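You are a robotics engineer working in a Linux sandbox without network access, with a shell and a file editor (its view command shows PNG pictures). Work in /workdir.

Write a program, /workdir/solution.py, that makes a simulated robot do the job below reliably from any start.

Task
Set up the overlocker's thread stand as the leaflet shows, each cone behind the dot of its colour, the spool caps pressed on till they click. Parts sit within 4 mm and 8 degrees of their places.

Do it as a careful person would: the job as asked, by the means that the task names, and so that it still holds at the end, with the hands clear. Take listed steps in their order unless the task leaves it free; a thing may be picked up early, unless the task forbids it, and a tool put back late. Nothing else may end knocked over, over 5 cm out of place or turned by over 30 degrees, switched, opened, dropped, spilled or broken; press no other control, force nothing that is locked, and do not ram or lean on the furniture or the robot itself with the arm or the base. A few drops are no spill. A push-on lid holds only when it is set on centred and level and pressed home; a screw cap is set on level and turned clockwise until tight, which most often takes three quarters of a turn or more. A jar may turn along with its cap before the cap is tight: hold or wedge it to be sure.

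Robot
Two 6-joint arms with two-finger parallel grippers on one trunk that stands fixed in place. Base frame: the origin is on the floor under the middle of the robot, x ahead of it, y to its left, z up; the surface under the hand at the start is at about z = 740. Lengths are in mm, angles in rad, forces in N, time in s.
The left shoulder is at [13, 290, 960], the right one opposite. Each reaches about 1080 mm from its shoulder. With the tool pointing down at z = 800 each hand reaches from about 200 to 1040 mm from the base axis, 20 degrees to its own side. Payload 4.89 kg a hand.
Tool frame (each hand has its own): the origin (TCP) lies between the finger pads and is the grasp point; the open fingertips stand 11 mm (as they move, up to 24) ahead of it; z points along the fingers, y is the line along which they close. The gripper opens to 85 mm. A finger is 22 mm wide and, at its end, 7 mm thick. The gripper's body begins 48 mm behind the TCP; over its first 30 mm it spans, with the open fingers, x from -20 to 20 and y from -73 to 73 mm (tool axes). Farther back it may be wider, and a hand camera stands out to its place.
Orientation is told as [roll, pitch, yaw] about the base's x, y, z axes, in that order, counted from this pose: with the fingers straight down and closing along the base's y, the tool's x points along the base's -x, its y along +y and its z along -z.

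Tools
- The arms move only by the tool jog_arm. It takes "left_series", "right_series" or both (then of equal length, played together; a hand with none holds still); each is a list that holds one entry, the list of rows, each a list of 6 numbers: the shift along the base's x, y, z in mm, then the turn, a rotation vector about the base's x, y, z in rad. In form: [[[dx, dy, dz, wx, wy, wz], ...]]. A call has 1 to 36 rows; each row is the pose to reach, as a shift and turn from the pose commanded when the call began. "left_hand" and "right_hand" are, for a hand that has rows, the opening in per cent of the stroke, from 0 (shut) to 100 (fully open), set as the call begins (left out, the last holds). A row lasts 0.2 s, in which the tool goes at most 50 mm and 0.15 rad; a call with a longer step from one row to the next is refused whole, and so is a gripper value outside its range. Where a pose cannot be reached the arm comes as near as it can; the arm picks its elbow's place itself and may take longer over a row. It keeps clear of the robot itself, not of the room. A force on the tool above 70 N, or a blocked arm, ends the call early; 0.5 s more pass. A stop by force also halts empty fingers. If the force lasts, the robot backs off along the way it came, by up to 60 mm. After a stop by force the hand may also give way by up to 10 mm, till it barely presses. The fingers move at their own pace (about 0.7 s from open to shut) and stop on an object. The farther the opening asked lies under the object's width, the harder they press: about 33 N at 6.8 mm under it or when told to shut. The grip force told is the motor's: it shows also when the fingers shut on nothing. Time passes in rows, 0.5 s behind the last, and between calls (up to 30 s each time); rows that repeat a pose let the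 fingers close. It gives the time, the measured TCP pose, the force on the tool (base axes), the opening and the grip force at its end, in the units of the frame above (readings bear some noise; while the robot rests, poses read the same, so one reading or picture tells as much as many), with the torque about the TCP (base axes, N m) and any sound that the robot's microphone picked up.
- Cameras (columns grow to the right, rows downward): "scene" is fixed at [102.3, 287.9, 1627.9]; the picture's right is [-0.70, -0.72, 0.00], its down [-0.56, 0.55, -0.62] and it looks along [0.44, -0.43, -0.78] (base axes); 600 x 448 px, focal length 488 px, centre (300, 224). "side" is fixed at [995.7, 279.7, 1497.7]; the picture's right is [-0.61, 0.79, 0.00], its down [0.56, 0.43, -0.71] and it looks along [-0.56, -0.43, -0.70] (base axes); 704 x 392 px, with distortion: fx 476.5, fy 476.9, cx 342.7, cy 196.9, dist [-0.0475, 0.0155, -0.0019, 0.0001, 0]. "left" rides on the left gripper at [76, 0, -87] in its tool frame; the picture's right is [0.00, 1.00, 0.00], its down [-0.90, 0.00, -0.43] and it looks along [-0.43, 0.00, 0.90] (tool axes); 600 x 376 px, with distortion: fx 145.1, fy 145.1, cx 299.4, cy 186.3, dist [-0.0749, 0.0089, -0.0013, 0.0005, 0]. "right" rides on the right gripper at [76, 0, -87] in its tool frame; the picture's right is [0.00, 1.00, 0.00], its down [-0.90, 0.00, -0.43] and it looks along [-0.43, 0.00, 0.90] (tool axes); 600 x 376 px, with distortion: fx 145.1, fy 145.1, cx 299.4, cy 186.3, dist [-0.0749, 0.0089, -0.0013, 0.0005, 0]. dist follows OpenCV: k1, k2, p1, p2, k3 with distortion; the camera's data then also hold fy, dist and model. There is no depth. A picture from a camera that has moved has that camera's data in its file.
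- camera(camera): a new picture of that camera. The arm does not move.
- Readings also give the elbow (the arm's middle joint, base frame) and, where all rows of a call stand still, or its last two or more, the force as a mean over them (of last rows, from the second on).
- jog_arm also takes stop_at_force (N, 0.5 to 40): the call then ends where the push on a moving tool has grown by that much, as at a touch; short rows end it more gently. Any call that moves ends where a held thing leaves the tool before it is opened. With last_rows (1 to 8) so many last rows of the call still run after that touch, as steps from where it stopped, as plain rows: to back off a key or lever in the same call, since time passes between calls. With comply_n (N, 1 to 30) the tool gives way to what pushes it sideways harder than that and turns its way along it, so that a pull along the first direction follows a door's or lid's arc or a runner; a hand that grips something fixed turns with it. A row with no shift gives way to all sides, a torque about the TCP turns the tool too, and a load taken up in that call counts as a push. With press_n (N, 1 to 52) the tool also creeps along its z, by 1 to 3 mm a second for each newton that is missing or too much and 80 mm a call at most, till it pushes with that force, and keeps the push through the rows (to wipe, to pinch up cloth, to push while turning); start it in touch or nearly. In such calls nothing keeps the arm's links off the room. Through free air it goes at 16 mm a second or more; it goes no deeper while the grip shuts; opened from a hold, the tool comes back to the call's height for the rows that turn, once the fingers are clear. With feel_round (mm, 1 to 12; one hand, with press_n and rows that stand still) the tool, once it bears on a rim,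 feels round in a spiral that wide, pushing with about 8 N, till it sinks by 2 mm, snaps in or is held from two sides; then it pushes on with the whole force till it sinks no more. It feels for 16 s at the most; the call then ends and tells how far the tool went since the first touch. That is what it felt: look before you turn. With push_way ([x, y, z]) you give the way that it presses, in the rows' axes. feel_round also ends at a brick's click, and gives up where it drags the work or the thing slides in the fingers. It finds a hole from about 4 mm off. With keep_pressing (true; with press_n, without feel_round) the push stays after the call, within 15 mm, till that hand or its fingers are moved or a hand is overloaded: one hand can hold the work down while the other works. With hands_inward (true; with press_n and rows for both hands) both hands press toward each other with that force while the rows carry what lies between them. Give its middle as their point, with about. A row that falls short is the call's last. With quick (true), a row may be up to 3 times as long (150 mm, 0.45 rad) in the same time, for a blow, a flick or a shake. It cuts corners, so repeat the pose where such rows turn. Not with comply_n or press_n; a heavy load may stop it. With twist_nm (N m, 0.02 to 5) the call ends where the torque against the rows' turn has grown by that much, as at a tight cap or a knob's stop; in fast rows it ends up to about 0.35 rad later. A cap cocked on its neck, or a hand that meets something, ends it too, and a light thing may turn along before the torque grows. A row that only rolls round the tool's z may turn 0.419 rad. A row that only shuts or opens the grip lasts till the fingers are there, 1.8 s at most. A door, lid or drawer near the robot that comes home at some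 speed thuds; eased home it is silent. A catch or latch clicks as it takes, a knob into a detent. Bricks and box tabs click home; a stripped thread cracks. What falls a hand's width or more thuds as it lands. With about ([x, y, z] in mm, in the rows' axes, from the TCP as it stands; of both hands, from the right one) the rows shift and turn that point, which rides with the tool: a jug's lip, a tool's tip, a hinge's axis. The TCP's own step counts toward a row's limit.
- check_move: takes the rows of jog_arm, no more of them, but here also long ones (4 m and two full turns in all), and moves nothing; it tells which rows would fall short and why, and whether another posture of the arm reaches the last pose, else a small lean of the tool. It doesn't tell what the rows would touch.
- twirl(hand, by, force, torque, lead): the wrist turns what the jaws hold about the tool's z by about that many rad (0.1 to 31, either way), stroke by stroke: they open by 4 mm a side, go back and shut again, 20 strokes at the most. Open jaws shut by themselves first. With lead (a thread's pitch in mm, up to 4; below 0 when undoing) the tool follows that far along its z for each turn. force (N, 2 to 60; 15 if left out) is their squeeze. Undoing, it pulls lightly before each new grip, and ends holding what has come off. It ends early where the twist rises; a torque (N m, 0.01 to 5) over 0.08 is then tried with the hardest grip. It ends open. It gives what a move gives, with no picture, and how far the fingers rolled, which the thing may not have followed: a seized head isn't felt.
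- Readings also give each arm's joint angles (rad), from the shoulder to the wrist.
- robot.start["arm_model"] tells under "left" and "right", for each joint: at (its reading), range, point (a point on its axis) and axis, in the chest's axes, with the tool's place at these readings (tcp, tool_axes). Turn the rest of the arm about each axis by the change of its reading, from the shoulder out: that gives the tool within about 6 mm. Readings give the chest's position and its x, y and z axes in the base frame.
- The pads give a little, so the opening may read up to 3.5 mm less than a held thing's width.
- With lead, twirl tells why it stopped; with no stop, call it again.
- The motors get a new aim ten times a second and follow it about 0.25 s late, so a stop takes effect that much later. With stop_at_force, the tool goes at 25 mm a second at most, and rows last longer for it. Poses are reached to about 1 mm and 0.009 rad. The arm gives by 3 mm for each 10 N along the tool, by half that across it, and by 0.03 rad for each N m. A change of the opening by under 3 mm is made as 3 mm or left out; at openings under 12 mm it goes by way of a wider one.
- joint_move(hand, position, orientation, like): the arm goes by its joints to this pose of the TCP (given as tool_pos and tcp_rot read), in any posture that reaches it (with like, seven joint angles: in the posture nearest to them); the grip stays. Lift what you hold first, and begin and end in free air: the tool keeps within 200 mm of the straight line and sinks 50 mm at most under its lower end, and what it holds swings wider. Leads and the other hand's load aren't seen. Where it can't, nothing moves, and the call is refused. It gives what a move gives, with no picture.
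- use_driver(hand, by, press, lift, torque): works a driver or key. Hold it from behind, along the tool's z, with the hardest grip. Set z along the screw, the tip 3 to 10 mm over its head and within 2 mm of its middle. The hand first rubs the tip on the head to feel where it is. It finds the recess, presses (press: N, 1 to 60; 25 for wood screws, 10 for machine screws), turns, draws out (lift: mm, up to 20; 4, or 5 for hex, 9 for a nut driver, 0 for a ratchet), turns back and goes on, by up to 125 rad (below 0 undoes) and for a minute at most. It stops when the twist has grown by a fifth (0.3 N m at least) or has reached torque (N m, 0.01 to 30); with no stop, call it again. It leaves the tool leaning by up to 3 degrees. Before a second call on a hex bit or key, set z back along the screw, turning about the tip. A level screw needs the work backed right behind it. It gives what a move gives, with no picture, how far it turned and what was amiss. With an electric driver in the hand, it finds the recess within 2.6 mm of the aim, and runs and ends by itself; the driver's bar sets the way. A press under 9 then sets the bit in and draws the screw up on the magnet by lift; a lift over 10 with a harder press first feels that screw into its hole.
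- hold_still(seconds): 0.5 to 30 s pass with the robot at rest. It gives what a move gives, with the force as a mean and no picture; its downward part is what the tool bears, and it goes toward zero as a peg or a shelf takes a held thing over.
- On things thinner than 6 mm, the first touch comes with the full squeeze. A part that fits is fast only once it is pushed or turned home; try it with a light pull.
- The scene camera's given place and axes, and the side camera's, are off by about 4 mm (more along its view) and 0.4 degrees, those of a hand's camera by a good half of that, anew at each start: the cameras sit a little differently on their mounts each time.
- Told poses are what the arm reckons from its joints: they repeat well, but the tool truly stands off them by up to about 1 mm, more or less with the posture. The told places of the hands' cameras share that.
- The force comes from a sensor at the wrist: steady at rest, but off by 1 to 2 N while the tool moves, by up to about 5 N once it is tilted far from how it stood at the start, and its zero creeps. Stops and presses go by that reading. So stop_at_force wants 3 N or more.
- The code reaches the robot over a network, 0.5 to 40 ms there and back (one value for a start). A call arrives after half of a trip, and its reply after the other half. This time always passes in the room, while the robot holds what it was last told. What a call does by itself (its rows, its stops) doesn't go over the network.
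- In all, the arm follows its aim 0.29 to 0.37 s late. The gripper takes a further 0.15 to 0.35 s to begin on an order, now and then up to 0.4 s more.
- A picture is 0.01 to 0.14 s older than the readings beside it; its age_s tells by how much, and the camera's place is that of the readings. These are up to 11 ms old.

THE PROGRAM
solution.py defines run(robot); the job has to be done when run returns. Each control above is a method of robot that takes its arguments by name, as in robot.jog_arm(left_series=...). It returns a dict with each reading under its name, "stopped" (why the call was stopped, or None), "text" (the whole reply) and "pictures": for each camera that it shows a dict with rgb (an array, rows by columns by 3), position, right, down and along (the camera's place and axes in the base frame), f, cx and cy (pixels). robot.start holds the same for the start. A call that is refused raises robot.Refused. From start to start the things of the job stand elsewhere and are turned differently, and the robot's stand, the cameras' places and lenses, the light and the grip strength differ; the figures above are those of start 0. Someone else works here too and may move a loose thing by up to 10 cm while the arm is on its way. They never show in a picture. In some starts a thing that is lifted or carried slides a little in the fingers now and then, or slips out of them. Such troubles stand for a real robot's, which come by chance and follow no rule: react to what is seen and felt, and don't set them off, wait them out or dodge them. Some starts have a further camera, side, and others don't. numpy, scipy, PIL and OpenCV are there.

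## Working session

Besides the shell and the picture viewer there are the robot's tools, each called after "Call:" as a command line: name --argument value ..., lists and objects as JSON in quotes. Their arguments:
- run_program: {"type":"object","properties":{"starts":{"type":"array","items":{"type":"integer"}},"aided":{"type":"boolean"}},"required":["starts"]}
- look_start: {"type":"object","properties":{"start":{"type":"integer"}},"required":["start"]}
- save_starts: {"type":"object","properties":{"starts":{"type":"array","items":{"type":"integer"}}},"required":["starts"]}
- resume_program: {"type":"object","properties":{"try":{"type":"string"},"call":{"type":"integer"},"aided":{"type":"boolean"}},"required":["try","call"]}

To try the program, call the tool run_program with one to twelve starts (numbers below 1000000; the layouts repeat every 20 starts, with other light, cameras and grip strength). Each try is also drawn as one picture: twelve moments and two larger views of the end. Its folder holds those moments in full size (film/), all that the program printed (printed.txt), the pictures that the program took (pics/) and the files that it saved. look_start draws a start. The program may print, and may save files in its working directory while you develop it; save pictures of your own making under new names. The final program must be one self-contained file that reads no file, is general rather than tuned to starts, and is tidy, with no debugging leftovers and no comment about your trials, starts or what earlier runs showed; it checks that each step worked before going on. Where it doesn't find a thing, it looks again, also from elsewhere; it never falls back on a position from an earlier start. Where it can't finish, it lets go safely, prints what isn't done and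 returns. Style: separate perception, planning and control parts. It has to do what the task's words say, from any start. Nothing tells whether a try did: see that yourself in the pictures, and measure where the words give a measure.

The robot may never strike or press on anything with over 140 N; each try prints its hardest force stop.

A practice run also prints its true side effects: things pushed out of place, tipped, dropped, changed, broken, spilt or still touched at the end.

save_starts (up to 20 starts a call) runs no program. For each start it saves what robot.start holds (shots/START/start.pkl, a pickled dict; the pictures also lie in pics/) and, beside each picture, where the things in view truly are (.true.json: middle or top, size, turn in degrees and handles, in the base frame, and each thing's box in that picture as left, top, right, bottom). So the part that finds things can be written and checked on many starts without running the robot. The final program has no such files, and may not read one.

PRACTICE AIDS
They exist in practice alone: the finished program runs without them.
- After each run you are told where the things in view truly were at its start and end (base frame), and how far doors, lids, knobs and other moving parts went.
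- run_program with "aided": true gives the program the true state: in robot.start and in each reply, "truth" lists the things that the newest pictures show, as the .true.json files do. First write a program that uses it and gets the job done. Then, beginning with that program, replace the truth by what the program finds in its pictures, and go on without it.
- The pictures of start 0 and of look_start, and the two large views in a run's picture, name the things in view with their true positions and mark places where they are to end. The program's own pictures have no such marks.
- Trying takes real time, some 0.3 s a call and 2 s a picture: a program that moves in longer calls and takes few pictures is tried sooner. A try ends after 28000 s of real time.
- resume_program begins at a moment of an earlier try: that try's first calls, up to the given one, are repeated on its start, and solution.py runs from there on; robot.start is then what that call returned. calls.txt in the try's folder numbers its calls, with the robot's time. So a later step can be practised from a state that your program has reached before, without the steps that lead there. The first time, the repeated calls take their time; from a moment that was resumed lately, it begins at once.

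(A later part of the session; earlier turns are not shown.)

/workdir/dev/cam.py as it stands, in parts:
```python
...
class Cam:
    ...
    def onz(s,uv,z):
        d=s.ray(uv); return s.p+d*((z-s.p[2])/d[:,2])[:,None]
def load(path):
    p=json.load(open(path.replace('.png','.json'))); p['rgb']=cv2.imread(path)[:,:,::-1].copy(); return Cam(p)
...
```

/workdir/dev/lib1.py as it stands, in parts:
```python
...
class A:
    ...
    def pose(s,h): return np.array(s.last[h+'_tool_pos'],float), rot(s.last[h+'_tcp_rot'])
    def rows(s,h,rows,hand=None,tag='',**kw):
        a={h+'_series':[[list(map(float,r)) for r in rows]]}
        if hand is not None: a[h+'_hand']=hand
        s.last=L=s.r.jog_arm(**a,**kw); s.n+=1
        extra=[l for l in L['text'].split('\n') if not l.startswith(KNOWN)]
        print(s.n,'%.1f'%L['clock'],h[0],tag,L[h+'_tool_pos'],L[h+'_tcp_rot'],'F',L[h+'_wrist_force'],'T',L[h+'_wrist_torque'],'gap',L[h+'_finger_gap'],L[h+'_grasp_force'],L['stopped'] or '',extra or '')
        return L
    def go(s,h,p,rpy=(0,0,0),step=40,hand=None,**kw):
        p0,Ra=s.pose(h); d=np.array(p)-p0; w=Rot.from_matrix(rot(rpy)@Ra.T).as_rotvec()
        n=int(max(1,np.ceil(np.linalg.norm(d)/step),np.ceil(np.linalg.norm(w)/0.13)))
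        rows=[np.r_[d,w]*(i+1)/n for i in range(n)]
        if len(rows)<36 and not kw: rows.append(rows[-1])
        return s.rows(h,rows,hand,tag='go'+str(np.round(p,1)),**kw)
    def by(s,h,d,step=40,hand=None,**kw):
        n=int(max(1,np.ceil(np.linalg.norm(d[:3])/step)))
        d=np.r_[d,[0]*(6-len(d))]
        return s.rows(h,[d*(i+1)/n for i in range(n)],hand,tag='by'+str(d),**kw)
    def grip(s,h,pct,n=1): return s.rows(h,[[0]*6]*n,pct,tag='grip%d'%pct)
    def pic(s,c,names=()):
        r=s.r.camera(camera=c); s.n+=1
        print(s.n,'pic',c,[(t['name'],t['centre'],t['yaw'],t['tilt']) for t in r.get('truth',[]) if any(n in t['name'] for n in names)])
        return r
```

```bash
cd /workdir && cut -c1-260 runs/005_start0/printed.txt | head -68 | sed 's/; the commanded.*//'
```

```text
1 3.5 l go[595 225 950] [595.1, 225.1, 949.7] [0.002, 0.001, -1.572] F [0.4, 0.6, -0.1] T [-0.09, 0.06, 0.0] gap 33.7 0.0  
2 4.7 l go[595 225 880] [595.1, 225.0, 880.1] [0.002, 0.001, -1.571] F [0.0, 0.4, 0.4] T [-0.06, 0.0, 0.01] gap 33.7 0.0  
3 5.5 l by[0.3 0.  0.  0.  0.  0. ] [595.1, 225.1, 880.2] [0.002, 0.001, -1.571] F [0.0, 0.7, 0.4] T [-0.09, 0.0, 0.01] gap 33.7 0.1  
4 6.4 l by[0.3 0.  0.  0.  0.  0. ] [595.1, 225.1, 880.2] [0.002, 0.001, -1.571] F [0.1, 0.6, 0.5] T [-0.08, 0.02, 0.0] gap 33.7 0.0  
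5 7.2 l by[0.3 0.  0.  0.  0.  0. ] [595.8, 224.3, 880.1] [0.002, 0.001, -1.571] F [0.1, 0.5, 0.2] T [-0.07, 0.02, 0.0] gap 33.7 0.1  
6 8.1 l by[-0.3  0.   0.   0.   0.   0. ] [595.9, 224.3, 880.2] [0.002, 0.001, -1.571] F [0.0, 0.5, -0.1] T [-0.07, -0.01, 0.0] gap 33.7 0.0  
7 8.9 l by[-0.3  0.   0.   0.   0.   0. ] [595.0, 225.1, 880.5] [0.002, 0.001, -1.571] F [0.0, 0.4, 0.2] T [-0.05, 0.0, 0.0] gap 33.7 0.2  
8 9.8 l by[-0.3  0.   0.   0.   0.   0. ] [595.0, 225.1, 880.4] [0.002, 0.001, -1.571] F [0.1, 0.2, 0.1] T [-0.03, 0.01, 0.01] gap 33.7 0.1  
9 10.6 l by[0 0 0 0 0 0] [595.0, 225.1, 880.4] [0.002, 0.001, -1.571] F [0.1, 0.4, 0.2] T [-0.06, 0.01, 0.0] gap 33.7 0.1  
10 11.4 l by[0.  0.2 0.  0.  0.  0. ] [595.0, 225.1, 880.4] [0.002, 0.001, -1.571] F [0.1, 0.3, 0.1] T [-0.03, 0.01, 0.01] gap 33.7 0.0  
11 12.3 l by[0.  0.2 0.  0.  0.  0. ] [595.0, 225.1, 880.4] [0.002, 0.001, -1.571] F [0.0, 0.2, 0.1] T [-0.02, -0.01, 0.0] gap 33.7 0.0  
12 13.1 l by[ 0.  -0.4  0.   0.   0.   0. ] [595.0, 225.1, 880.4] [0.002, 0.001, -1.571] F [0.0, 0.3, 0.2] T [-0.04, 0.0, 0.0] gap 33.7 0.1  
13 14.0 l by[0. 0. 0. 0. 0. 0.] [595.0, 225.1, 880.4] [0.002, 0.001, -1.571] F [0.2, 0.3, 0.2] T [-0.04, 0.02, 0.01] gap 33.7 0.1  
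14 14.8 l by[ 0.  0.  0. -0.  0.  0.] [595.0, 225.1, 880.4] [0.002, 0.001, -1.571] F [0.1, 0.3, 0.1] T [-0.05, 0.0, 0.0] gap 33.7 0.0  
15 15.8 l go[595 225 880] [595.3, 225.0, 879.2] [-0.005, -0.005, -1.571] F [-0.2, 0.5, 0.3] T [-0.08, -0.02, 0.01] gap 29.6 0.1  
16 17.1 l go[595 225 830] [594.6, 225.1, 830.6] [0.002, 0.002, -1.571] F [-0.3, 1.2, 0.0] T [-0.17, -0.05, 0.0] gap 29.6 0.1  
17 18.1 l go[595 225 830] [594.6, 225.1, 830.6] [0.002, 0.002, -1.571] F [-0.2, 1.3, -0.1] T [-0.19, -0.03, 0.0] gap 29.6 0.2  
18 pic left []
19 19.6 l grip0 [594.5, 225.1, 829.5] [0.002, 0.002, -1.571] F [-0.1, 1.5, 0.1] T [-0.22, -0.03, 0.0] gap 10.0 32.9  
20 21.0 l by[ 0  0 40  0  0  0] [594.6, 224.6, 870.2] [0.002, 0.002, -1.571] F [-0.3, 0.7, 0.0] T [-0.1, -0.04, 0.0] gap 10.0 32.5  
21 pic left [('spindle', [594.0, 225.0, 838.0], -90.0, 0), ('spindle', [595.0, 180.0, 797.0], -90.0, 0), ('spindle', [595.0, 135.0, 797.0], -90.0, 0), ('spindle', [595.0, 90.0, 797.0], -90.0, 0)]
22 22.5 l go[537 225 965] [537.8, 225.0, 965.1] [-0.002, -0.002, -1.571] F [-0.1, 0.6, -0.7] T [-0.08, -0.02, -0.02] gap 10.0 32.9  
23 25.8 l go[ 537 -236  965] [536.6, -235.8, 964.4] [-0.003, -0.002, -1.571] F [0.2, 1.6, 0.0] T [-0.22, 0.05, 0.0] gap 10.0 32.4  
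24 27.2 l go[ 537 -236  860] [537.1, -235.7, 860.1] [0.005, 0.003, -1.571] F [-0.3, 0.6, -0.1] T [-0.07, -0.04, -0.01] gap 10.0 32.9  
25 28.2 l go[ 537 -236  860] [537.0, -235.7, 860.0] [0.0, -0.003, -1.571] F [-0.6, 0.6, 0.4] T [-0.08, -0.09, -0.02] gap 10.0 33.1  
26 pic left [('spindle', [537.0, -236.0, 828.0], -71.0, 0), ('spindle', [595.0, 180.0, 797.0], -90.0, 0), ('spindle', [595.0, 135.0, 797.0], -90.0, 0), ('spindle', [595.0, 90.0, 797.0], -90.0, 0)]
27 31.1 l by[  0   0 -35   0   0   0] [537.2, -235.9, 835.4] [0.0, -0.003, -1.571] F [0.3, 0.9, 1.0] T [-0.16, 0.02, -0.01] gap 10.0 32.6 stopped in row 12 (left hand): the force on the tool changed by as much as was asked
28 pic left [('thread stand base', [545.0, -140.0, 761.0], -90.0, 0), ('spindle', [537.0, -236.0, 803.0], -72.0, 0), ('spindle', [595.0, 180.0, 797.0], -90.0, 0), ('spindle', [595.0, 135.0, 797.0], -90.0, 0), ('spindle', [595.0, 90.0, 797.0], -90.0, 0)]
29 32.4 l grip35 [537.3, -235.9, 835.3] [0.0, -0.003, -1.571] F [0.1, 0.9, 0.3] T [-0.12, 0.02, 0.0] gap 29.6 0.0  
30 33.8 l by[  0   0 130   0   0   0] [537.0, -236.1, 965.0] [-0.004, 0.0, -1.571] F [0.0, 0.4, -0.1] T [-0.05, -0.01, -0.01] gap 29.6 0.0  
31 pic left [('thread stand base', [545.0, -140.0, 761.0], -90.0, 0), ('spindle', [537.0, -236.0, 803.0], -72.0, 0), ('spindle', [595.0, 180.0, 797.0], -90.0, 0), ('spindle', [595.0, 135.0, 797.0], -90.0, 0), ('spindle', [595.0, 90.0, 797.0], -90.0, 0)]
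32 36.7 l go[537 150 965] [537.1, 149.8, 965.0] [-0.004, 0.0, -1.571] F [0.5, 0.9, -0.4] T [-0.11, 0.07, 0.0] gap 29.6 0.1  
33 38.2 l go[595 180 880] [594.9, 180.5, 879.8] [0.003, 0.002, -1.571] F [0.4, 0.5, 0.2] T [-0.06, 0.05, 0.0] gap 29.6 0.1  
34 39.4 l go[595 180 830] [594.4, 179.3, 830.7] [0.003, 0.002, -1.571] F [-0.7, 0.8, 0.1] T [-0.1, -0.09, 0.0] gap 29.6 0.2  
35 40.4 l go[595 180 830] [595.5, 180.2, 829.6] [-0.002, -0.005, -1.57] F [0.1, 0.5, -0.2] T [-0.07, 0.02, 0.0] gap 29.6 0.0  
36 pic left []
37 41.7 l grip0 [595.5, 180.2, 829.6] [-0.002, -0.005, -1.57] F [0.3, 0.4, -0.3] T [-0.05, 0.04, 0.0] gap 10.0 32.4  
38 43.1 l by[ 0  0 40  0  0  0] [595.1, 180.0, 869.4] [-0.002, -0.005, -1.57] F [0.2, 1.1, -0.4] T [-0.14, 0.04, -0.02] gap 10.0 32.4  
39 pic left [('spindle', [537.0, -236.0, 803.0], -72.0, 0), ('spindle', [595.0, 180.0, 837.0], -90.0, 0), ('spindle', [595.0, 135.0, 797.0], -90.0, 0), ('spindle', [595.0, 90.0, 797.0], -90.0, 0)]
40 44.6 l go[537 180 965] [537.2, 179.8, 965.2] [-0.002, 0.0, -1.571] F [0.1, 1.2, -0.7] T [-0.16, 0.0, 0.0] gap 10.0 32.6  
41 47.3 l go[ 537 -172  965] [537.3, -171.9, 964.8] [0.001, 0.002, -1.571] F [0.1, 0.6, -0.1] T [-0.06, 0.01, 0.0] gap 10.0 32.7  
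42 48.7 l go[ 537.  -171.3  860. ] [536.9, -171.1, 859.9] [0.003, 0.002, -1.571] F [0.8, 0.5, -0.4] T [-0.07, 0.12, 0.0] gap 10.0 32.4  
43 49.8 l go[ 537.  -171.3  860. ] [537.0, -171.2, 860.1] [0.003, 0.002, -1.571] F [0.6, 0.4, -0.6] T [-0.06, 0.09, -0.01] gap 10.0 33.0  
44 pic left [('spindle', [537.0, -236.0, 803.0], -72.0, 0), ('spindle', [536.0, -171.0, 828.0], -90.0, 0), ('spindle', [595.0, 135.0, 797.0], -90.0, 0), ('spindle', [595.0, 90.0, 797.0], -90.0, 0)]
45 52.6 l by[  0   0 -35   0   0   0] [537.0, -171.7, 835.5] [0.005, 0.0, -1.571] F [0.8, 0.0, 0.6] T [-0.14, 0.0, 0.0] gap 10.0 32.9 stopped in row 11 (left hand): the force on the tool changed by as much as was asked
46 pic left [('thread stand base', [545.0, -140.0, 761.0], -90.0, 0), ('spindle', [537.0, -236.0, 803.0], -72.0, 0), ('spindle', [536.0, -172.0, 803.0], -90.0, 0), ('spindle', [595.0, 135.0, 797.0], -90.0, 0), ('spindle', [595.0, 90.0, 797.0], -90.0, 0)]
47 54.1 l grip35 [537.3, -171.4, 835.4] [-0.002, -0.007, -1.571] F [-0.1, 0.6, 0.4] T [-0.09, -0.01, 0.0] gap 29.6 0.1  
48 55.5 l by[  0   0 130   0   0   0] [536.8, -171.3, 965.1] [-0.002, -0.007, -1.571] F [0.0, 0.5, -0.6] T [-0.06, 0.01, -0.02] gap 29.6 0.1  
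49 pic left [('thread stand base', [545.0, -140.0, 761.0], -90.0, 0), ('spindle', [537.0, -236.0, 803.0], -72.0, 0), ('spindle', [537.0, -172.0, 803.0], -90.0, 0), ('spindle', [595.0, 135.0, 797.0], -90.0, 0), ('spindle', [595.0, 90.0, 797.0], -90.0, 0)]
50 58.2 l go[537 150 965] [537.7, 150.4, 965.0] [0.0, 0.004, -1.571] F [0.5, 1.3, -0.4] T [-0.17, 0.06, 0.0] gap 29.6 0.1  
51 59.6 l go[595 135 880] [594.5, 135.4, 880.4] [0.0, 0.004, -1.571] F [0.2, 1.0, -0.1] T [-0.13, 0.04, 0.0] gap 29.6 0.0  
52 60.9 l go[595 135 830] [595.2, 134.4, 829.8] [0.005, -0.002, -1.571] F [0.3, 0.7, 0.2] T [-0.09, 0.04, 0.0] gap 29.6 0.1  
53 61.9 l go[595 135 830] [594.5, 135.1, 830.6] [-0.007, -0.002, -1.571] F [0.3, 0.6, 0.1] T [-0.08, 0.06, -0.01] gap 29.6 0.0  
54 pic left []
55 63.4 l grip0 [594.7, 135.1, 829.8] [-0.007, -0.002, -1.571] F [0.1, 0.3, 0.1] T [-0.03, 0.01, 0.0] gap 10.0 33.0  
56 64.8 l by[ 0  0 40  0  0  0] [594.9, 134.9, 870.0] [-0.009, -0.002, -1.571] F [0.3, 1.4, -0.3] T [-0.18, 0.05, 0.01] gap 10.0 32.8  
57 pic left [('spindle', [537.0, -236.0, 803.0], -72.0, 0), ('spindle', [537.0, -172.0, 803.0], -90.0, 0), ('spindle', [594.0, 135.0, 837.0], -90.0, 0), ('spindle', [595.0, 90.0, 797.0], -90.0, 0)]
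58 66.3 l go[537 150 965] [537.3, 150.0, 965.0] [0.003, -0.002, -1.569] F [0.0, 0.8, -0.4] T [-0.1, 0.0, -0.01] gap 10.0 32.7  
59 68.5 l go[ 537 -108  965] [536.6, -108.2, 964.4] [0.002, 0.003, -1.569] F [0.5, 0.8, -0.2] T [-0.1, 0.06, 0.0] gap 10.0 32.8  
60 70.0 l go[ 537.  -106.6  860. ] [536.7, -106.3, 860.9] [0.002, 0.003, -1.569] F [-0.3, 1.1, -0.1] T [-0.14, -0.04, -0.01] gap 10.0 33.0  
61 71.0 l go[ 537.  -106.6  860. ] [537.3, -106.9, 859.9] [-0.004, -0.002, -1.569] F [0.1, 1.2, 0.0] T [-0.16, 0.0, 0.0] gap 10.0 33.1  
62 pic left [('spindle', [537.0, -236.0, 803.0], -72.0, 0), ('spindle', [537.0, -172.0, 803.0], -90.0, 0), ('spindle', [537.0, -107.0, 827.0], -90.0, 0), ('spindle', [595.0, 90.0, 797.0], -90.0, 0)]
63 73.7 l by[  0   0 -35   0   0   0] [537.6, -107.0, 835.7] [-0.005, -0.007, -1.569] F [-0.1, 0.2, 1.0] T [-0.13, -0.02, 0.0] gap 10.0 32.6 stopped in row 11 (left hand): the force on the tool changed by as much as was asked
64 pic left [('thread stand base', [545.0, -140.0, 761.0], -90.0, 0), ('spindle', [537.0, -236.0, 803.0], -72.0, 0), ('spindle', [537.0, -172.0, 803.0], -90.0, 0), ('spindle', [537.0, -107.0, 803.0], -90.0, 0), ('spindle', [595.0, 90.0, 797.0], -90.0, 0)]
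65 75.4 l grip35 [537.0, -106.7, 835.5] [-0.005, -0.007, -1.569] F [0.2, 1.1, 0.2] T [-0.15, 0.02, 0.01] gap 29.6 0.1  
66 76.8 l by[  0   0 130   0   0   0] [537.6, -106.5, 965.6] [-0.003, -0.007, -1.569] F [0.4, 1.3, -0.8] T [-0.18, 0.06, -0.02] gap 29.6 0.0  
67 pic left [('thread stand base', [545.0, -140.0, 761.0], -90.0, 0), ('spindle', [537.0, -236.0, 803.0], -72.0, 0), ('spindle', [537.0, -172.0, 803.0], -90.0, 0), ('spindle', [537.0, -108.0, 803.0], -90.0, 0), ('spindle', [595.0, 90.0, 797.0], -90.0, 0)]
68 79.1 l go[537 150 965] [536.6, 149.8, 964.8] [0.002, -0.002, -1.569] F [-0.4, 0.3, 0.0] T [-0.04, -0.06, -0.01] gap 29.6 0.1  
```

```bash
cd /workdir/dev && python3 -c "
from cam import *
c=load('../runs/004_start0/pics/003_right.png')
for u,v in [(283,258),(362,258),(264,326),(333,327)]:
    print(c.onz((130+u/1.9,v/1.9),771))
"
cd /workdir; sed -i "s/L\['stopped'\] or '',extra or ''/[e.split('; the commanded')[0].replace('the force on the tool changed by as much as was asked','FORCE') for e in extra] or ''/" dev/lib1.py
cat dev/lib1.py > solution.py && cat >> solution.py <<'E'
def run(robot):
    a=A(robot); h='right'; Y=(0,0,np.pi/2)
    a.go('left',[450,300,1000],(0,0,-np.pi/2))
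    for k,(p,hy,off) in enumerate([((442,-374),-236,0),((450,-508),-172,1.0),((338,-417),-108,2.0),((636,-490),-44,3.0)]):
        a.go(h,[*p,900],Y,hand=55)
        a.go(h,[*p,780],Y)
        a.pic(h)
        a.grip(h,0)
        a.by(h,[0,0,140],step=30)
        a.pic(h,['holder'])
        a.go(h,[537,hy+off,890],Y); a.go(h,[537,hy+off,890],Y)
        a.pic(h,['holder'])
        r=a.by(h,[0,0,-95],step=5,stop_at_force=6)
        if a.pose(h)[0][2]>870:
            a.rows(h,[[0]*6]*2,press_n=10,feel_round=4,tag='feel')
            if a.pose(h)[0][2]>812: r=a.by(h,[0,0,795-a.pose(h)[0][2]],step=5,stop_at_force=6)
        a.pic(h,['holder','base'])
        a.grip(h,55)
        a.by(h,[0,0,100])
        a.pic(h,['holder','base'])
    a.go('right',[450,-400,1000],Y)
    h='left'; Y=(0,0,-np.pi/2)
    for k,(p,hy,off) in enumerate([((395,160),-236,0),((495,60),-172,1.5),((485,150),-108,3.0),((395,70),-44,0)]):
        a.go(h,[*p,960],Y,hand=75)
        a.go(h,[*p,805],Y)
        a.pic(h)
        a.grip(h,0)
        a.by(h,[0,0,170],step=30)
        a.pic(h,['overl'])
        a.go(h,[537,hy+off,975],Y); a.go(h,[537,hy+off,900],Y)
        a.pic(h,['overl'])
        r=a.by(h,[0,0,-80],step=5,stop_at_force=6)
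        a.pic(h,['overl','base'])
        a.grip(h,75)
        a.by(h,[0,0,130])
        a.pic(h,['overl','base'])
E
```

```text
[[ 546.97208111 -399.28811241  771.        ]]
[[ 547.24924955 -339.90431485  771.        ]]
[[ 600.96394082 -418.42510145  771.        ]]
[[ 602.18944528 -361.04914478  771.        ]]
```

Call:
resume_program --try "runs/005_start0" --call 87 --aided true

```text
start 0: the program ran to its end; ended at 290 s after 117 calls; force stops 0; side effects: none; picture: runs/006_start0/film.png
truly, at the start (base frame, mm): thread stand base middle [545.0, -140.0, 761.0], turned -90.0 degrees; spindle middle [595.0, 225.0, 797.0], turned -90.0 degrees; cone holder middle [338.0, -417.0, 762.0], turned -74.0 degrees; overlocker cone middle [395.0, 70.0, 782.0], turned -90.0 degrees; spindle middle [595.0, 180.0, 797.0], turned -90.0 degrees; cone holder middle [450.0, -508.0, 762.0], turned 163.0 degrees; overlocker cone middle [485.0, 150.0, 782.0], turned -90.0 degrees; spindle middle [595.0, 135.0, 797.0], turned -90.0 degrees; cone holder middle [636.0, -490.0, 762.0], turned 180.0 degrees; overlocker cone middle [495.0, 60.0, 782.0], turned -90.0 degrees; spindle middle [595.0, 90.0, 797.0], turned -90.0 degrees; cone holder middle [442.0, -374.0, 762.0], turned -170.0 degrees; overlocker cone middle [395.0, 160.0, 782.0], turned -90.0 degrees; square mast middle [595.0, 45.0, 824.0], turned -90.0 degrees; thread guide middle [401.0, -140.0, 759.0], turned -90.0 degrees; spool cap middle [550.0, -340.0, 760.0], turned -90.0 degrees
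truly, at the end (base frame, mm): thread stand base middle [545.0, -140.0, 761.0], turned -90.0 degrees; spindle middle [537.0, -236.0, 803.0], turned -71.0 degrees; cone holder middle [538.0, -109.0, 786.0], turned -66.0 degrees; overlocker cone middle [537.0, -44.0, 810.0], turned -90.0 degrees; spindle middle [537.0, -172.0, 803.0], turned -90.0 degrees; cone holder middle [537.0, -171.0, 786.0], turned 156.0 degrees; overlocker cone middle [537.0, -109.0, 810.0], turned -85.0 degrees; spindle middle [538.0, -110.0, 803.0], turned -86.0 degrees; cone holder middle [537.0, -44.0, 786.0], turned 177.0 degrees; overlocker cone middle [537.0, -171.0, 810.0], turned -90.0 degrees; spindle middle [537.0, -44.0, 803.0], turned -86.0 degrees; cone holder middle [537.0, -236.0, 786.0], turned -169.0 degrees; overlocker cone middle [537.0, -237.0, 810.0], turned -90.0 degrees; square mast middle [595.0, 45.0, 824.0], turned -90.0 degrees; thread guide middle [401.0, -140.0, 759.0], turned -90.0 degrees; spool cap middle [550.0, -340.0, 760.0], turned -90.0 degrees
'overlocker cone', [395.0, 70.0, 782.0], -90.0, 0), ('overlocker cone', [537.0, -109.0, 810.0], -85.0, 0), ('overlocker cone', [537.0, -171.0, 810.0], -90.0, 0), ('overlocker cone', [537.0, -237.0, 810.0], -90.0, 0)]
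104 274.9 l go[395  70 960] [394.8, 70.1, 960.3] [-0.002, 0.0, -1.571] F [0.0, 0.9, -0.4] T [-0.12, -0.03, -0.01] gap 64.0 0.1 
105 276.6 l go[395  70 805] [395.2, 69.6, 805.0] [-0.002, 0.002, -1.571] F [-0.5, 0.7, 0.3] T [-0.1, -0.07, 0.01] gap 64.0 0.0 
106 pic left []
107 278.7 l grip0 [395.2, 69.6, 805.2] [-0.002, 0.0, -1.571] F [-0.3, 0.8, 0.0] T [-0.11, -0.05, 0.0] gap 40.0 33.0 
108 280.5 l by[  0   0 170   0   0   0] [395.2, 69.5, 975.0] [-0.002, 0.002, -1.571] F [0.0, 1.4, -0.5] T [-0.2, -0.01, -0.01] gap 40.0 32.8 
109 pic left [('overlocker cone', [395.0, 70.0, 952.0], -90.0, 0), ('overlocker cone', [537.0, -109.0, 810.0], -85.0, 0), ('overlocker cone', [537.0, -171.0, 810.0], -90.0, 0), ('overlocker cone', [537.0, -237.0, 810.0], -90.0, 0)]
110 282.4 l go[537 -44 975] [537.0, -44.2, 974.9] [0.002, -0.003, -1.571] F [0.2, 1.2, -1.1] T [-0.17, 0.01, 0.0] gap 40.0 32.8 
111 283.6 l go[537 -44 900] [536.8, -43.8, 900.1] [0.003, -0.003, -1.571] F [-0.2, 1.0, 0.0] T [-0.15, -0.05, 0.0] gap 40.0 32.7 
112 pic left [('overlocker cone', [536.0, -44.0, 877.0], -90.0, 0), ('overlocker cone', [537.0, -109.0, 810.0], -85.0, 0), ('overlocker cone', [537.0, -171.0, 810.0], -90.0, 0), ('overlocker cone', [537.0, -237.0, 810.0], -90.0, 0)]
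113 287.3 l by[  0   0 -80   0   0   0] [537.4, -44.0, 833.0] [0.003, -0.005, -1.571] F [0.0, 0.7, 1.1] T [-0.14, -0.06, 0.01] gap 40.0 32.3 ['stopped in row 16 (left hand): FORCE']
114 pic left [('thread stand base', [545.0, -140.0, 761.0], -90.0, 0), ('overlocker cone', [537.0, -44.0, 810.0], -90.0, 0), ('overlocker cone', [537.0, -109.0, 810.0], -85.0, 0), ('overlocker cone', [537.0, -171.0, 810.0], -90.0, 0), ('overlocker cone', [537.0, -237.0, 810.0], -90.0, 0)]
115 288.8 l grip75 [537.4, -44.0, 833.0] [-0.003, 0.002, -1.571] F [-0.2, 1.3, -0.1] T [-0.18, -0.04, -0.01] gap 64.0 0.0 
116 290.2 l by[  0   0 130   0   0   0] [536.6, -43.6, 963.2] [-0.003, 0.002, -1.571] F [-0.4, 1.4, -0.5] T [-0.19, -0.06, 0.01] gap 64.0 0.1 
117 pic left [('thread stand base', [545.0, -140.0, 761.0], -90.0, 0), ('overlocker cone', [537.0, -44.0, 810.0], -90.0, 0), ('overlocker cone', [537.0, -109.0, 810.0], -85.0, 0), ('overlocker cone', [537.0, -171.0, 810.0], -90.0, 0), ('overlocker cone', [537.0, -237.0, 810.0], -90.0, 0)]
```

```bash
cd /workdir && grep -v ' pic ' runs/006_start0/printed.txt | grep -v ' go\[' | cut -c1-250 | sed 's/ T \[[^]]*\]//'; grep ' pic ' runs/006_start0/printed.txt | sed "s/'cone holder', //g; s/'overlocker cone', //g; s/'thread stand base'/B/; s/\.0//g" | sed -n '1,16p'
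```

```text
5 118.5 r grip0 [442.3, -374.0, 780.3] [-0.001, -0.002, 1.569] F [0.1, -0.3, 0.9] gap 21.5 32.2 
6 120.2 r by[  0   0 140   0   0   0] [442.1, -373.9, 919.8] [-0.001, -0.002, 1.569] F [0.3, -0.6, -0.4] gap 21.5 32.9 
11 127.5 r by[  0   0 -95   0   0   0] [536.7, -236.9, 803.9] [-0.002, -0.002, 1.578] F [0.0, -0.4, 1.0] gap 21.5 32.6 ['stopped in row 19 (right hand): FORCE']
13 129.0 r grip55 [536.7, -236.9, 804.0] [-0.002, -0.002, 1.578] F [0.2, -0.9, 0.1] gap 46.2 0.0 
14 130.3 r by[  0   0 100   0   0   0] [536.4, -237.0, 904.0] [-0.002, 0.003, 1.578] F [0.0, -0.4, -0.8] gap 46.2 0.0 
19 136.5 r grip0 [450.9, -507.7, 780.0] [-0.003, -0.002, 1.569] F [0.1, -0.9, 0.2] gap 20.4 32.5 
20 138.1 r by[  0   0 140   0   0   0] [450.7, -507.4, 920.1] [-0.003, -0.004, 1.569] F [-0.3, -0.2, -0.9] gap 20.4 33.0 
25 146.3 r by[  0   0 -95   0   0   0] [537.4, -171.4, 803.9] [0.003, 0.005, 1.569] F [-0.1, -0.7, 0.5] gap 20.4 32.9 ['stopped in row 19 (right hand): FORCE']
27 147.6 r grip55 [537.3, -171.4, 803.9] [0.003, 0.005, 1.569] F [-0.4, -0.1, -0.2] gap 46.2 0.1 
28 148.8 r by[  0   0 100   0   0   0] [537.4, -171.5, 904.2] [0.002, 0.003, 1.569] F [-0.3, -0.1, -0.5] gap 46.2 0.0 
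33 154.2 r grip0 [338.1, -417.1, 780.9] [0.0, 0.0, 1.571] F [-0.4, -0.2, 0.2] gap 21.1 32.7 
34 155.8 r by[  0   0 140   0   0   0] [338.1, -417.2, 921.0] [0.0, 0.0, 1.571] F [0.5, 0.0, -0.7] gap 21.1 32.8 
39 161.1 r by[  0   0 -95   0   0   0] [537.3, -106.0, 881.9] [0.002, 0.002, 1.571] F [0.1, -0.8, -0.4] gap 20.4 32.6 ['stopped in row 4 (right hand): FORCE']
40 180.3 r feel [537.3, -108.4, 804.5] [0.014, -0.021, 1.571] F [-0.2, -0.1, 0.6] gap 20.4 32.7 ['the right tool went since the first touch: [-0.6, -2.5, -76.9]', 'stopped in row 2 (right hand): it sank and bears again, or is he
42 181.6 r grip55 [537.3, -108.5, 804.4] [0.014, -0.021, 1.571] F [-0.2, -0.3, 0.2] gap 46.2 0.1 
43 182.8 r by[  0   0 100   0   0   0] [537.3, -108.3, 905.2] [0.012, -0.021, 1.571] F [0.0, -0.8, -0.7] gap 46.2 0.1 
48 188.6 r grip0 [635.9, -489.9, 779.8] [-0.002, 0.001, 1.566] F [-0.1, -0.6, 0.1] gap 21.8 33.2 
49 190.3 r by[  0   0 140   0   0   0] [635.9, -490.3, 919.7] [-0.002, 0.001, 1.566] F [-0.1, -0.2, -0.8] gap 21.8 32.6 
54 195.9 r by[  0   0 -95   0   0   0] [537.9, -41.0, 881.6] [0.0, -0.004, 1.573] F [-0.6, -0.3, 1.0] gap 21.8 32.8 ['stopped in row 4 (right hand): FORCE']
55 213.2 r feel [539.4, -41.4, 881.5] [-0.005, -0.002, 1.566] F [-0.2, -0.5, 6.7] gap 21.8 33.3 ['the right tool went since the first touch: [1.2, -0.4, 0.0]']
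56 214.2 r by[  0.    0.  -86.5   0.    0.    0. ] [539.4, -41.5, 881.2] [-0.004, -0.002, 1.566] F [-0.3, -0.5, 0.2] gap 21.8 32.8 ['stopped in row 2 (right hand): FORCE']
58 215.5 r grip55 [538.7, -42.1, 881.3] [-0.004, -0.002, 1.566] F [-0.6, -0.6, -0.1] gap 46.6 0.0 
59 216.7 r by[  0   0 100   0   0   0] [537.6, -41.6, 981.5] [-0.005, -0.002, 1.566] F [0.0, -0.4, -0.7] gap 46.6 0.0 
65 224.9 l grip0 [395.0, 160.4, 805.0] [0.002, -0.004, -1.571] F [-0.2, 0.5, -0.1] gap 40.0 32.5 
66 226.8 l by[  0   0 170   0   0   0] [395.2, 159.7, 975.0] [0.002, -0.004, -1.571] F [0.5, 0.7, -0.5] gap 40.0 33.0 
71 234.9 l by[  0   0 -80   0   0   0] [537.2, -236.0, 832.8] [0.003, 0.0, -1.571] F [0.0, 0.9, 0.8] gap 40.0 33.0 ['stopped in row 16 (left hand): FORCE']
73 236.1 l grip75 [537.1, -236.0, 832.8] [0.003, 0.0, -1.571] F [-0.4, 0.9, 0.1] gap 64.0 0.0 
74 237.6 l by[  0   0 130   0   0   0] [537.1, -236.1, 962.6] [0.003, 0.0, -1.571] F [0.0, 0.9, -0.5] gap 64.0 0.1 
79 243.8 l grip0 [494.8, 60.1, 805.7] [-0.002, 0.0, -1.571] F [-0.3, 1.1, 0.7] gap 40.0 32.4 
80 245.6 l by[  0   0 170   0   0   0] [494.8, 60.2, 975.4] [-0.002, 0.0, -1.571] F [-0.2, 1.1, -1.0] gap 40.0 32.7 
85 252.7 l by[  0   0 -80   0   0   0] [537.7, -170.4, 833.6] [0.0, -0.002, -1.571] F [-0.2, 0.7, 1.2] gap 40.0 33.1 ['stopped in row 16 (left hand): FORCE']
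87 253.9 l grip75 [536.6, -169.7, 833.4] [0.0, -0.002, -1.571] F [0.2, 0.8, 0.3] gap 64.0 0.0 
88 255.4 l by[  0   0 130   0   0   0] [536.7, -169.8, 963.7] [0.0, -0.002, -1.571] F [0.3, 0.6, -0.2] gap 64.0 0.1 
93 261.8 l grip0 [484.8, 149.3, 805.1] [0.002, -0.002, -1.571] F [-0.4, 1.3, 0.1] gap 40.0 32.7 
94 263.6 l by[  0   0 170   0   0   0] [484.4, 149.7, 975.3] [0.0, 0.0, -1.571] F [-0.3, 0.9, -1.0] gap 40.0 32.3 
99 269.9 l by[  0   0 -80   0   0   0] [537.2, -104.7, 855.0] [-0.002, 0.0, -1.571] F [-0.3, 0.8, 0.8] gap 40.0 32.8 ['stopped in row 11 (left hand): FORCE']
101 271.4 l grip75 [537.1, -104.7, 855.0] [-0.002, 0.0, -1.571] F [-0.4, 0.7, -0.3] gap 64.0 0.0 
102 272.9 l by[  0   0 130   0   0   0] [537.0, -104.4, 984.6] [-0.002, 0.0, -1.571] F [-0.4, 0.6, -0.4] gap 64.0 0.1 
107 278.7 l grip0 [395.2, 69.6, 805.2] [-0.002, 0.0, -1.571] F [-0.3, 0.8, 0.0] gap 40.0 33.0 
108 280.5 l by[  0   0 170   0   0   0] [395.2, 69.5, 975.0] [-0.002, 0.002, -1.571] F [0.0, 1.4, -0.5] gap 40.0 32.8 
113 287.3 l by[  0   0 -80   0   0   0] [537.4, -44.0, 833.0] [0.003, -0.005, -1.571] F [0.0, 0.7, 1.1] gap 40.0 32.3 ['stopped in row 16 (left hand): FORCE']
115 288.8 l grip75 [537.4, -44.0, 833.0] [-0.003, 0.002, -1.571] F [-0.2, 1.3, -0.1] gap 64.0 0.0 
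116 290.2 l by[  0   0 130   0   0   0] [536.6, -43.6, 963.2] [-0.003, 0.002, -1.571] F [-0.4, 1.4, -0.5] gap 64.0 0.1 
4 pic right []
7 pic right [([338, -417, 762], -74, 0), ([450, -508, 762], 163, 0), ([636, -490, 762], -180, 0), ([442, -374, 902], -170, 0)]
10 pic right [([338, -417, 762], -74, 0), ([450, -508, 762], 163, 0), ([636, -490, 762], -180, 0), ([537, -237, 871], -169, 0)]
12 pic right [(B, [545, -140, 761], -90, 0), ([338, -417, 762], -74, 0), ([450, -508, 762], 163, 0), ([636, -490, 762], -180, 0), ([537, -236, 786], -169, 0)]
15 pic right [(B, [545, -140, 761], -90, 0), ([338, -417, 762], -74, 0), ([450, -508, 762], 163, 0), ([636, -490, 762], -180, 0), ([537, -236, 786], -169, 0)]
18 pic right []
21 pic right [([338, -417, 762], -74, 0), ([451, -508, 902], 156, 0), ([636, -490, 762], -180, 0), ([537, -236, 786], -169, 0)]
24 pic right [([338, -417, 762], -74, 0), ([538, -171, 872], 156, 0), ([636, -490, 762], -180, 0), ([537, -236, 786], -169, 0)]
26 pic right [(B, [545, -140, 761], -90, 0), ([338, -417, 762], -74, 0), ([538, -171, 786], 156, 0), ([636, -490, 762], -180, 0), ([537, -236, 786], -169, 0)]
29 pic right [(B, [545, -140, 761], -90, 0), ([338, -417, 762], -74, 0), ([538, -171, 786], 156, 0), ([636, -490, 762], -180, 0), ([537, -236, 786], -169, 0)]
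32 pic right []
35 pic right [([338, -417, 902], -74, 1), ([538, -171, 786], 156, 0), ([636, -490, 762], -180, 0), ([537, -236, 786], -169, 0)]
38 pic right [([537, -105, 872], -74, 1), ([538, -171, 786], 156, 0), ([636, -490, 762], -180, 0), ([537, -236, 786], -169, 0)]
41 pic right [(B, [545, -140, 761], -90, 0), ([537, -107, 787], -68, 2), ([538, -171, 786], 156, 0), ([636, -490, 762], -180, 0), ([537, -236, 786], -169, 0)]
44 pic right [(B, [545, -140, 761], -90, 0), ([537, -108, 786], -68, 0), ([538, -171, 786], 156, 0), ([636, -490, 762], -180, 0), ([537, -236, 786], -169, 0)]
47 pic right []
```

```bash
cd /workdir; cat dev/lib1.py > solution.py && cat >> solution.py <<'E'
def run(robot):
    a=A(robot); h='right'; Y=(0,0,np.pi/2)
    a.go('left',[450,300,1000],(0,0,-np.pi/2))
    for k,(p,hy,off) in enumerate([((550,-340),-236,0),((550,-400),-172,1.0),((605,-360),-108,0.0),((605,-420),-44,2.0)]):
        a.go(h,[*p,900],Y,hand=55)
        a.go(h,[*p,782],Y)
        a.pic(h)
        a.grip(h,0)
        a.by(h,[0,0,140],step=30)
        a.pic(h,['cap'])
        a.go(h,[537,hy+off,895],Y); a.go(h,[537,hy+off,895],Y)
        a.pic(h,['cap'])
        r=a.by(h,[0,0,-35],step=3,stop_at_force=4)
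        a.pic(h,['cap'])
        if a.pose(h)[0][2]<881:
            r=a.by(h,[0,0,-15],step=1,stop_at_force=30)
        a.pic(h,['cap','base'])
        a.grip(h,55)
        a.by(h,[0,0,70])
        a.pic(h,['cap','base'])
    a.go('right',[450,-400,1000],Y)
    h='left'; Y=(0,0,-np.pi/2)
    a.go(h,[595,45,960],Y,hand=35)
    a.go(h,[595,45,885],Y)
    a.pic(h)
    a.grip(h,0)
    a.by(h,[0,0,50],step=10)
    a.pic(h,['mast'])
    a.go(h,[610,45,950],Y)
    a.go(h,[610,-140,950],Y)
    a.go(h,[581,-140,920],Y);a.go(h,[581,-140,920],Y)
    a.pic(h,['mast'])
    r=a.by(h,[0,0,-40],step=3,stop_at_force=6)
    a.pic(h,['mast'])
    a.grip(h,35)
    a.by(h,[0,0,70])
    a.pic(h,['mast','guide'])
    a.go(h,[420,-140,960],Y,hand=60)
    a.go(h,[420,-140,776],Y)
    a.pic(h)
    a.grip(h,0)
    a.by(h,[0,0,190],step=30)
    a.pic(h,['guide'])
    a.go(h,[581,-140,960],Y);a.go(h,[581,-140,940],Y)
    a.pic(h,['guide'])
    r=a.by(h,[0,0,-30],step=3,stop_at_force=6)
    a.pic(h,['guide','mast'])
    a.grip(h,60)
    a.by(h,[0,0,70])
    a.pic(h,['guide','mast'])
    a.pic('scene');a.pic('side')
E
```

```text
(no output)
```

Call:
resume_program --try "runs/006_start0" --call 204 --aided true

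```text
start 0: the program ran to its end; ended at 409 s after 98 calls; force stops 0; side effects: none; picture: runs/007_start0/film.png
truly, at the start (base frame, mm): thread stand base middle [545.0, -140.0, 761.0], turned -90.0 degrees; spindle middle [595.0, 225.0, 797.0], turned -90.0 degrees; cone holder middle [338.0, -417.0, 762.0], turned -74.0 degrees; overlocker cone middle [395.0, 70.0, 782.0], turned -90.0 degrees; spindle middle [595.0, 180.0, 797.0], turned -90.0 degrees; cone holder middle [450.0, -508.0, 762.0], turned 163.0 degrees; overlocker cone middle [485.0, 150.0, 782.0], turned -90.0 degrees; spindle middle [595.0, 135.0, 797.0], turned -90.0 degrees; cone holder middle [636.0, -490.0, 762.0], turned 180.0 degrees; overlocker cone middle [495.0, 60.0, 782.0], turned -90.0 degrees; spindle middle [595.0, 90.0, 797.0], turned -90.0 degrees; cone holder middle [442.0, -374.0, 762.0], turned -170.0 degrees; overlocker cone middle [395.0, 160.0, 782.0], turned -90.0 degrees; square mast middle [595.0, 45.0, 824.0], turned -90.0 degrees; thread guide middle [401.0, -140.0, 759.0], turned -90.0 degrees; spool cap middle [550.0, -340.0, 760.0], turned -90.0 degrees
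truly, at the end (base frame, mm): thread stand base middle [545.0, -140.0, 761.0], turned -90.0 degrees; cone holder middle [448.0, -17.0, 762.0], turned 31.0 degrees; overlocker cone middle [538.0, -43.0, 806.0], turned -90.0 degrees; overlocker cone middle [537.0, -105.0, 806.0], turned -90.0 degrees; cone holder middle [636.0, -490.0, 762.0], turned 180.0 degrees; overlocker cone middle [538.0, -171.0, 810.0], turned -90.0 degrees; overlocker cone middle [538.0, -236.0, 810.0], turned -90.0 degrees; square mast middle [581.0, -140.0, 830.0], turned -90.0 degrees; thread guide middle [562.0, -140.0, 899.0], turned -90.0 degrees; spool cap middle [537.0, -236.0, 848.0], turned -90.0 degrees; spool cap middle [537.0, -172.0, 848.0], turned -90.0 degrees; spool cap middle [537.0, -107.0, 850.0], turned -100.0 degrees; spool cap middle [537.0, -44.0, 848.0], turned -90.0 degrees; thread stand work board middle [495.0, -140.0, 744.0], turned -90.0 degrees; thread stand leaflet middle [847.0, -141.0, 873.0], turned -85.0 degrees; spindle block middle [595.0, 135.0, 757.0], turned -90.0 degrees
.5] T [-0.12, -0.1, -0.01] gap 10.0 32.5 
76 387.4 l go[ 581 -140  920] [581.5, -139.8, 919.6] [0.0, -0.003, -1.571] F [-0.8, 0.8, -0.6] T [-0.11, -0.12, 0.0] gap 10.0 32.8 
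77 pic left [('square mast', [581.0, -140.0, 858.0], -90.0, 0)]
78 390.6 l by[  0   0 -40   0   0   0] [581.3, -140.3, 891.2] [0.002, -0.003, -1.571] F [-0.1, 1.4, 0.1] T [-0.14, -0.03, 0.01] gap 10.0 32.4 ['stopped in row 13 (left hand): FORCE']
79 pic left [('square mast', [581.0, -140.0, 830.0], -90.0, 0)]
80 392.0 l grip35 [580.4, -139.4, 891.0] [0.002, -0.003, -1.571] F [0.0, 1.1, -0.3] T [-0.14, -0.03, 0.01] gap 29.6 0.0 
81 393.1 l by[ 0  0 70  0  0  0] [580.6, -139.4, 961.1] [0.002, -0.003, -1.571] F [-0.5, 1.2, -0.7] T [-0.18, -0.09, 0.0] gap 29.6 0.0 
82 pic left [('square mast', [581.0, -140.0, 830.0], -90.0, 0), ('thread guide', [401.0, -140.0, 759.0], -90.0, 0)]
83 394.9 l go[ 420 -140  960] [419.7, -140.7, 960.3] [0.002, 0.007, -1.57] F [-0.6, 1.1, -0.9] T [-0.15, -0.1, -0.01] gap 50.7 0.0 
84 396.8 l go[ 420 -140  776] [419.9, -140.0, 775.3] [-0.004, -0.001, -1.571] F [-0.2, 1.1, 0.1] T [-0.15, -0.04, -0.01] gap 50.7 0.1 
85 pic left []
86 398.9 l grip0 [419.9, -140.0, 775.5] [-0.004, -0.001, -1.571] F [0.0, 1.2, 0.2] T [-0.2, -0.02, 0.0] gap 21.8 33.1 
87 400.9 l by[  0   0 190   0   0   0] [420.2, -140.1, 965.5] [-0.004, 0.001, -1.571] F [0.2, 0.9, -0.9] T [-0.11, 0.02, -0.02] gap 21.8 33.2 
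88 pic left [('thread guide', [400.0, -140.0, 949.0], -90.0, 0)]
89 402.8 l go[ 581 -140  960] [581.1, -139.4, 960.4] [-0.004, -0.001, -1.571] F [-0.3, 1.1, -0.4] T [-0.17, -0.07, 0.0] gap 21.8 33.3 
90 403.8 l go[ 581 -140  940] [581.2, -140.6, 939.7] [0.011, -0.002, -1.571] F [-0.7, 0.6, -0.8] T [-0.09, -0.13, 0.01] gap 21.8 33.1 
91 pic left [('thread guide', [562.0, -141.0, 923.0], -90.0, 1)]
92 406.6 l by[  0   0 -30   0   0   0] [581.6, -140.9, 915.6] [0.009, -0.002, -1.571] F [0.1, 1.5, 1.0] T [-0.2, 0.0, 0.0] gap 21.8 32.8 ['stopped in row 10 (left hand): FORCE']
93 pic left [('square mast', [581.0, -140.0, 830.0], -90.0, 0), ('thread guide', [562.0, -141.0, 899.0], -90.0, 1)]
94 408.1 l grip60 [581.6, -140.8, 915.7] [0.009, -0.002, -1.571] F [-0.2, 1.3, 0.2] T [-0.18, -0.04, 0.01] gap 51.1 0.0 
95 409.1 l by[ 0  0 70  0  0  0] [581.2, -140.2, 985.1] [0.011, -0.002, -1.571] F [-0.7, 1.1, -0.2] T [-0.15, -0.12, 0.0] gap 51.1 0.1 
96 pic left [('square mast', [581.0, -140.0, 830.0], -90.0, 0), ('thread guide', [562.0, -140.0, 899.0], -90.0, 0)]
97 pic scene []
98 pic side []
```

```bash
cd /workdir && head -3 runs/006_start0/calls.txt; tail -2 runs/006_start0/calls.txt; head -2 runs/007_start0/calls.txt; tail -2 runs/007_start0/calls.txt; grep -v ' go\[' runs/007_start0/printed.txt | cut -c1-330 | sed "s/ T \[[^]]*\]//; s/'spool cap', //g; s/'thread stand base'/B/; s/\.0,/,/g" | head -48
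```

```text
1 3.5 s jog_arm
2 4.7 s jog_arm
3 5.5 s jog_arm
203 290.2 s jog_arm
204 290.2 s camera
1 3.5 s jog_arm
2 4.7 s jog_arm
301 409.2 s camera
302 409.2 s camera
4 pic right []
5 299.9 r grip0 [550.1, -340.1, 782.1] [0, 0.002, 1.571] F [0, -0.4, 1.7] gap 20.4 33.2 
6 301.6 r by[  0   0 140   0   0   0] [549.9, -339.6, 921.7] [0.002, 0.002, 1.571] F [-0.5, -0.7, -0.3] gap 20.4 32.6 
7 pic right [([550, -340, 900.0], -90, 1)]
10 pic right [([537, -236, 873.0], -90, 1)]
11 306.7 r by[  0   0 -35   0   0   0] [537.8, -236.6, 871.4] [-0.004, -0.003, 1.569] F [0, -0.6, 1.9] gap 20.4 32.4 ['stopped in row 10 (right hand): FORCE']
12 pic right [([538, -236, 849.0], -90, 1)]
13 310.5 r by[  0   0 -15   0   0   0] [538.5, -236.1, 870.2] [-0.004, -0.002, 1.569] F [-0.7, -0.4, 4.3] gap 20.4 32.9 ['heard: snap', 'stopped in row 15 (right hand): FORCE']
14 pic right [(B, [545, -140, 761.0], -90, 0), ([539, -236, 848.0], -90, 1)]
15 311.8 r grip55 [537.4, -236.6, 869.4] [-0.002, -0.002, 1.569] F [0, -0.5, 0.3] gap 47.4 0.0 
16 312.8 r by[ 0  0 70  0  0  0] [537.5, -236.6, 939.2] [-0.004, -0.002, 1.569] F [-0.2, -0.5, 0.0] gap 47.4 0.0 
17 pic right [(B, [545, -140, 761.0], -90, 0), ([537, -236, 848.0], -90, 0)]
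20 pic right []
21 317.6 r grip0 [550.2, -399.8, 782.1] [0, 0, 1.569] F [0.5, 0, 2.5] gap 20.4 32.8 
22 319.2 r by[  0   0 140   0   0   0] [549.6, -399.8, 921.6] [0.002, 0.002, 1.569] F [0, -0.6, -0.5] gap 20.4 32.8 
23 pic right [([537, -236, 848.0], -90, 0)]
26 pic right [([537, -236, 848.0], -90, 0)]
27 325.0 r by[  0   0 -35   0   0   0] [537.6, -171.7, 871.3] [0.004, -0.002, 1.569] F [-0.3, -0.7, 1.8] gap 20.4 33.1 ['stopped in row 11 (right hand): FORCE']
28 pic right [([537, -236, 848.0], -90, 0)]
29 328.7 r by[  0   0 -15   0   0   0] [538.4, -171.3, 869.9] [-0.005, -0.005, 1.569] F [-1.3, -1.5, 30.5] gap 20.4 32.8 ['heard: snap']
30 pic right [(B, [545, -140, 761.0], -90, 0), ([537, -236, 848.0], -90, 0)]
31 331.0 r grip55 [538, -171.5, 870.2] [-0.002, -0.002, 1.569] F [0.3, -0.5, 0.6] gap 47.4 0.1 
32 332.1 r by[ 0  0 70  0  0  0] [536.8, -171.5, 926.9] [-0.003, -0.002, 1.569] F [0.4, -0.4, -0.1] gap 47.4 0.1 
33 pic right [(B, [545, -140, 761.0], -90, 0), ([537, -236, 848.0], -90, 0)]
36 pic right []
37 337.1 r grip0 [604.3, -359.7, 782.2] [-0.003, -0.002, 1.571] F [0, -0.1, 0.3] gap 20.4 32.7 
38 338.7 r by[  0   0 140   0   0   0] [604, -359.6, 921.7] [-0.003, -0.002, 1.571] F [0.3, -0.7, -0.1] gap 20.4 32.5 
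39 pic right [([537, -236, 848.0], -90, 0)]
42 pic right [([537, -236, 848.0], -90, 0)]
43 344.6 r by[  0   0 -35   0   0   0] [536.8, -107.9, 873.3] [0.004, 0.005, 1.571] F [-0.1, -0.2, 0.7] gap 20.0 32.7 ['stopped in row 10 (right hand): FORCE']
44 pic right [([537, -236, 848.0], -90, 0)]
45 348.3 r by[  0   0 -15   0   0   0] [537.8, -106.2, 871.7] [-0.005, 0.002, 1.571] F [-3.3, 1.2, 28.3] gap 20.0 33.1 
46 pic right [(B, [545, -140, 761.0], -90, 0), ([537, -236, 848.0], -90, 0)]
47 350.6 r grip55 [538.3, -105.4, 873.4] [-0.005, 0, 1.571] F [-0.1, -0.5, 0.5] gap 46.6 0.0 
48 351.7 r by[ 0  0 70  0  0  0] [537, -108.3, 928.2] [0, 0.007, 1.569] F [0, -0.5, 0.2] gap 46.6 0.0 
49 pic right [(B, [545, -140, 761.0], -90, 0), ([537, -236, 848.0], -90, 0)]
52 pic right []
53 357.1 r grip0 [604.6, -419.2, 782.2] [0.002, 0.002, 1.571] F [0, -0.3, 0.2] gap 20.4 32.7 
54 358.7 r by[  0   0 140   0   0   0] [604.7, -419.3, 922.0] [0.002, 0.002, 1.571] F [-0.2, -0.2, -0.2] gap 20.4 32.8 
55 pic right [([537, -236, 848.0], -90, 0)]
58 pic right [([537, -236, 848.0], -90, 0)]
59 365.3 r by[  0   0 -35   0   0   0] [537.4, -42, 871.7] [-0.003, 0.004, 1.571] F [-0.3, -0.1, 2.0] gap 20.4 32.7 ['stopped in row 10 (right hand): FORCE']
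60 pic right [([537, -236, 848.0], -90, 0)]
61 368.9 r by[  0   0 -15   0   0   0] [538.5, -41.3, 869.7] [-0.012, 0, 1.571] F [-1.2, -1.2, 30.0] gap 20.4 32.7 ['heard: snap']
62 pic right [(B, [545, -140, 761.0], -90, 0), ([537, -236, 848.0], -90, 0)]
63 371.2 r grip55 [537.8, -41.5, 869.9] [-0.005, 0.004, 1.571] F [0.1, -0.4, 0.5] gap 47.4 0.0 
64 372.3 r by[ 0  0 70  0  0  0] [536.9, -42.4, 927.0] [-0.007, 0.004, 1.571] F [-0.6, -0.4, -0.4] gap 47.4 0.1 
65 pic right [(B, [545, -140, 761.0], -90, 0), ([537, -236, 848.0], -90, 0)]
```

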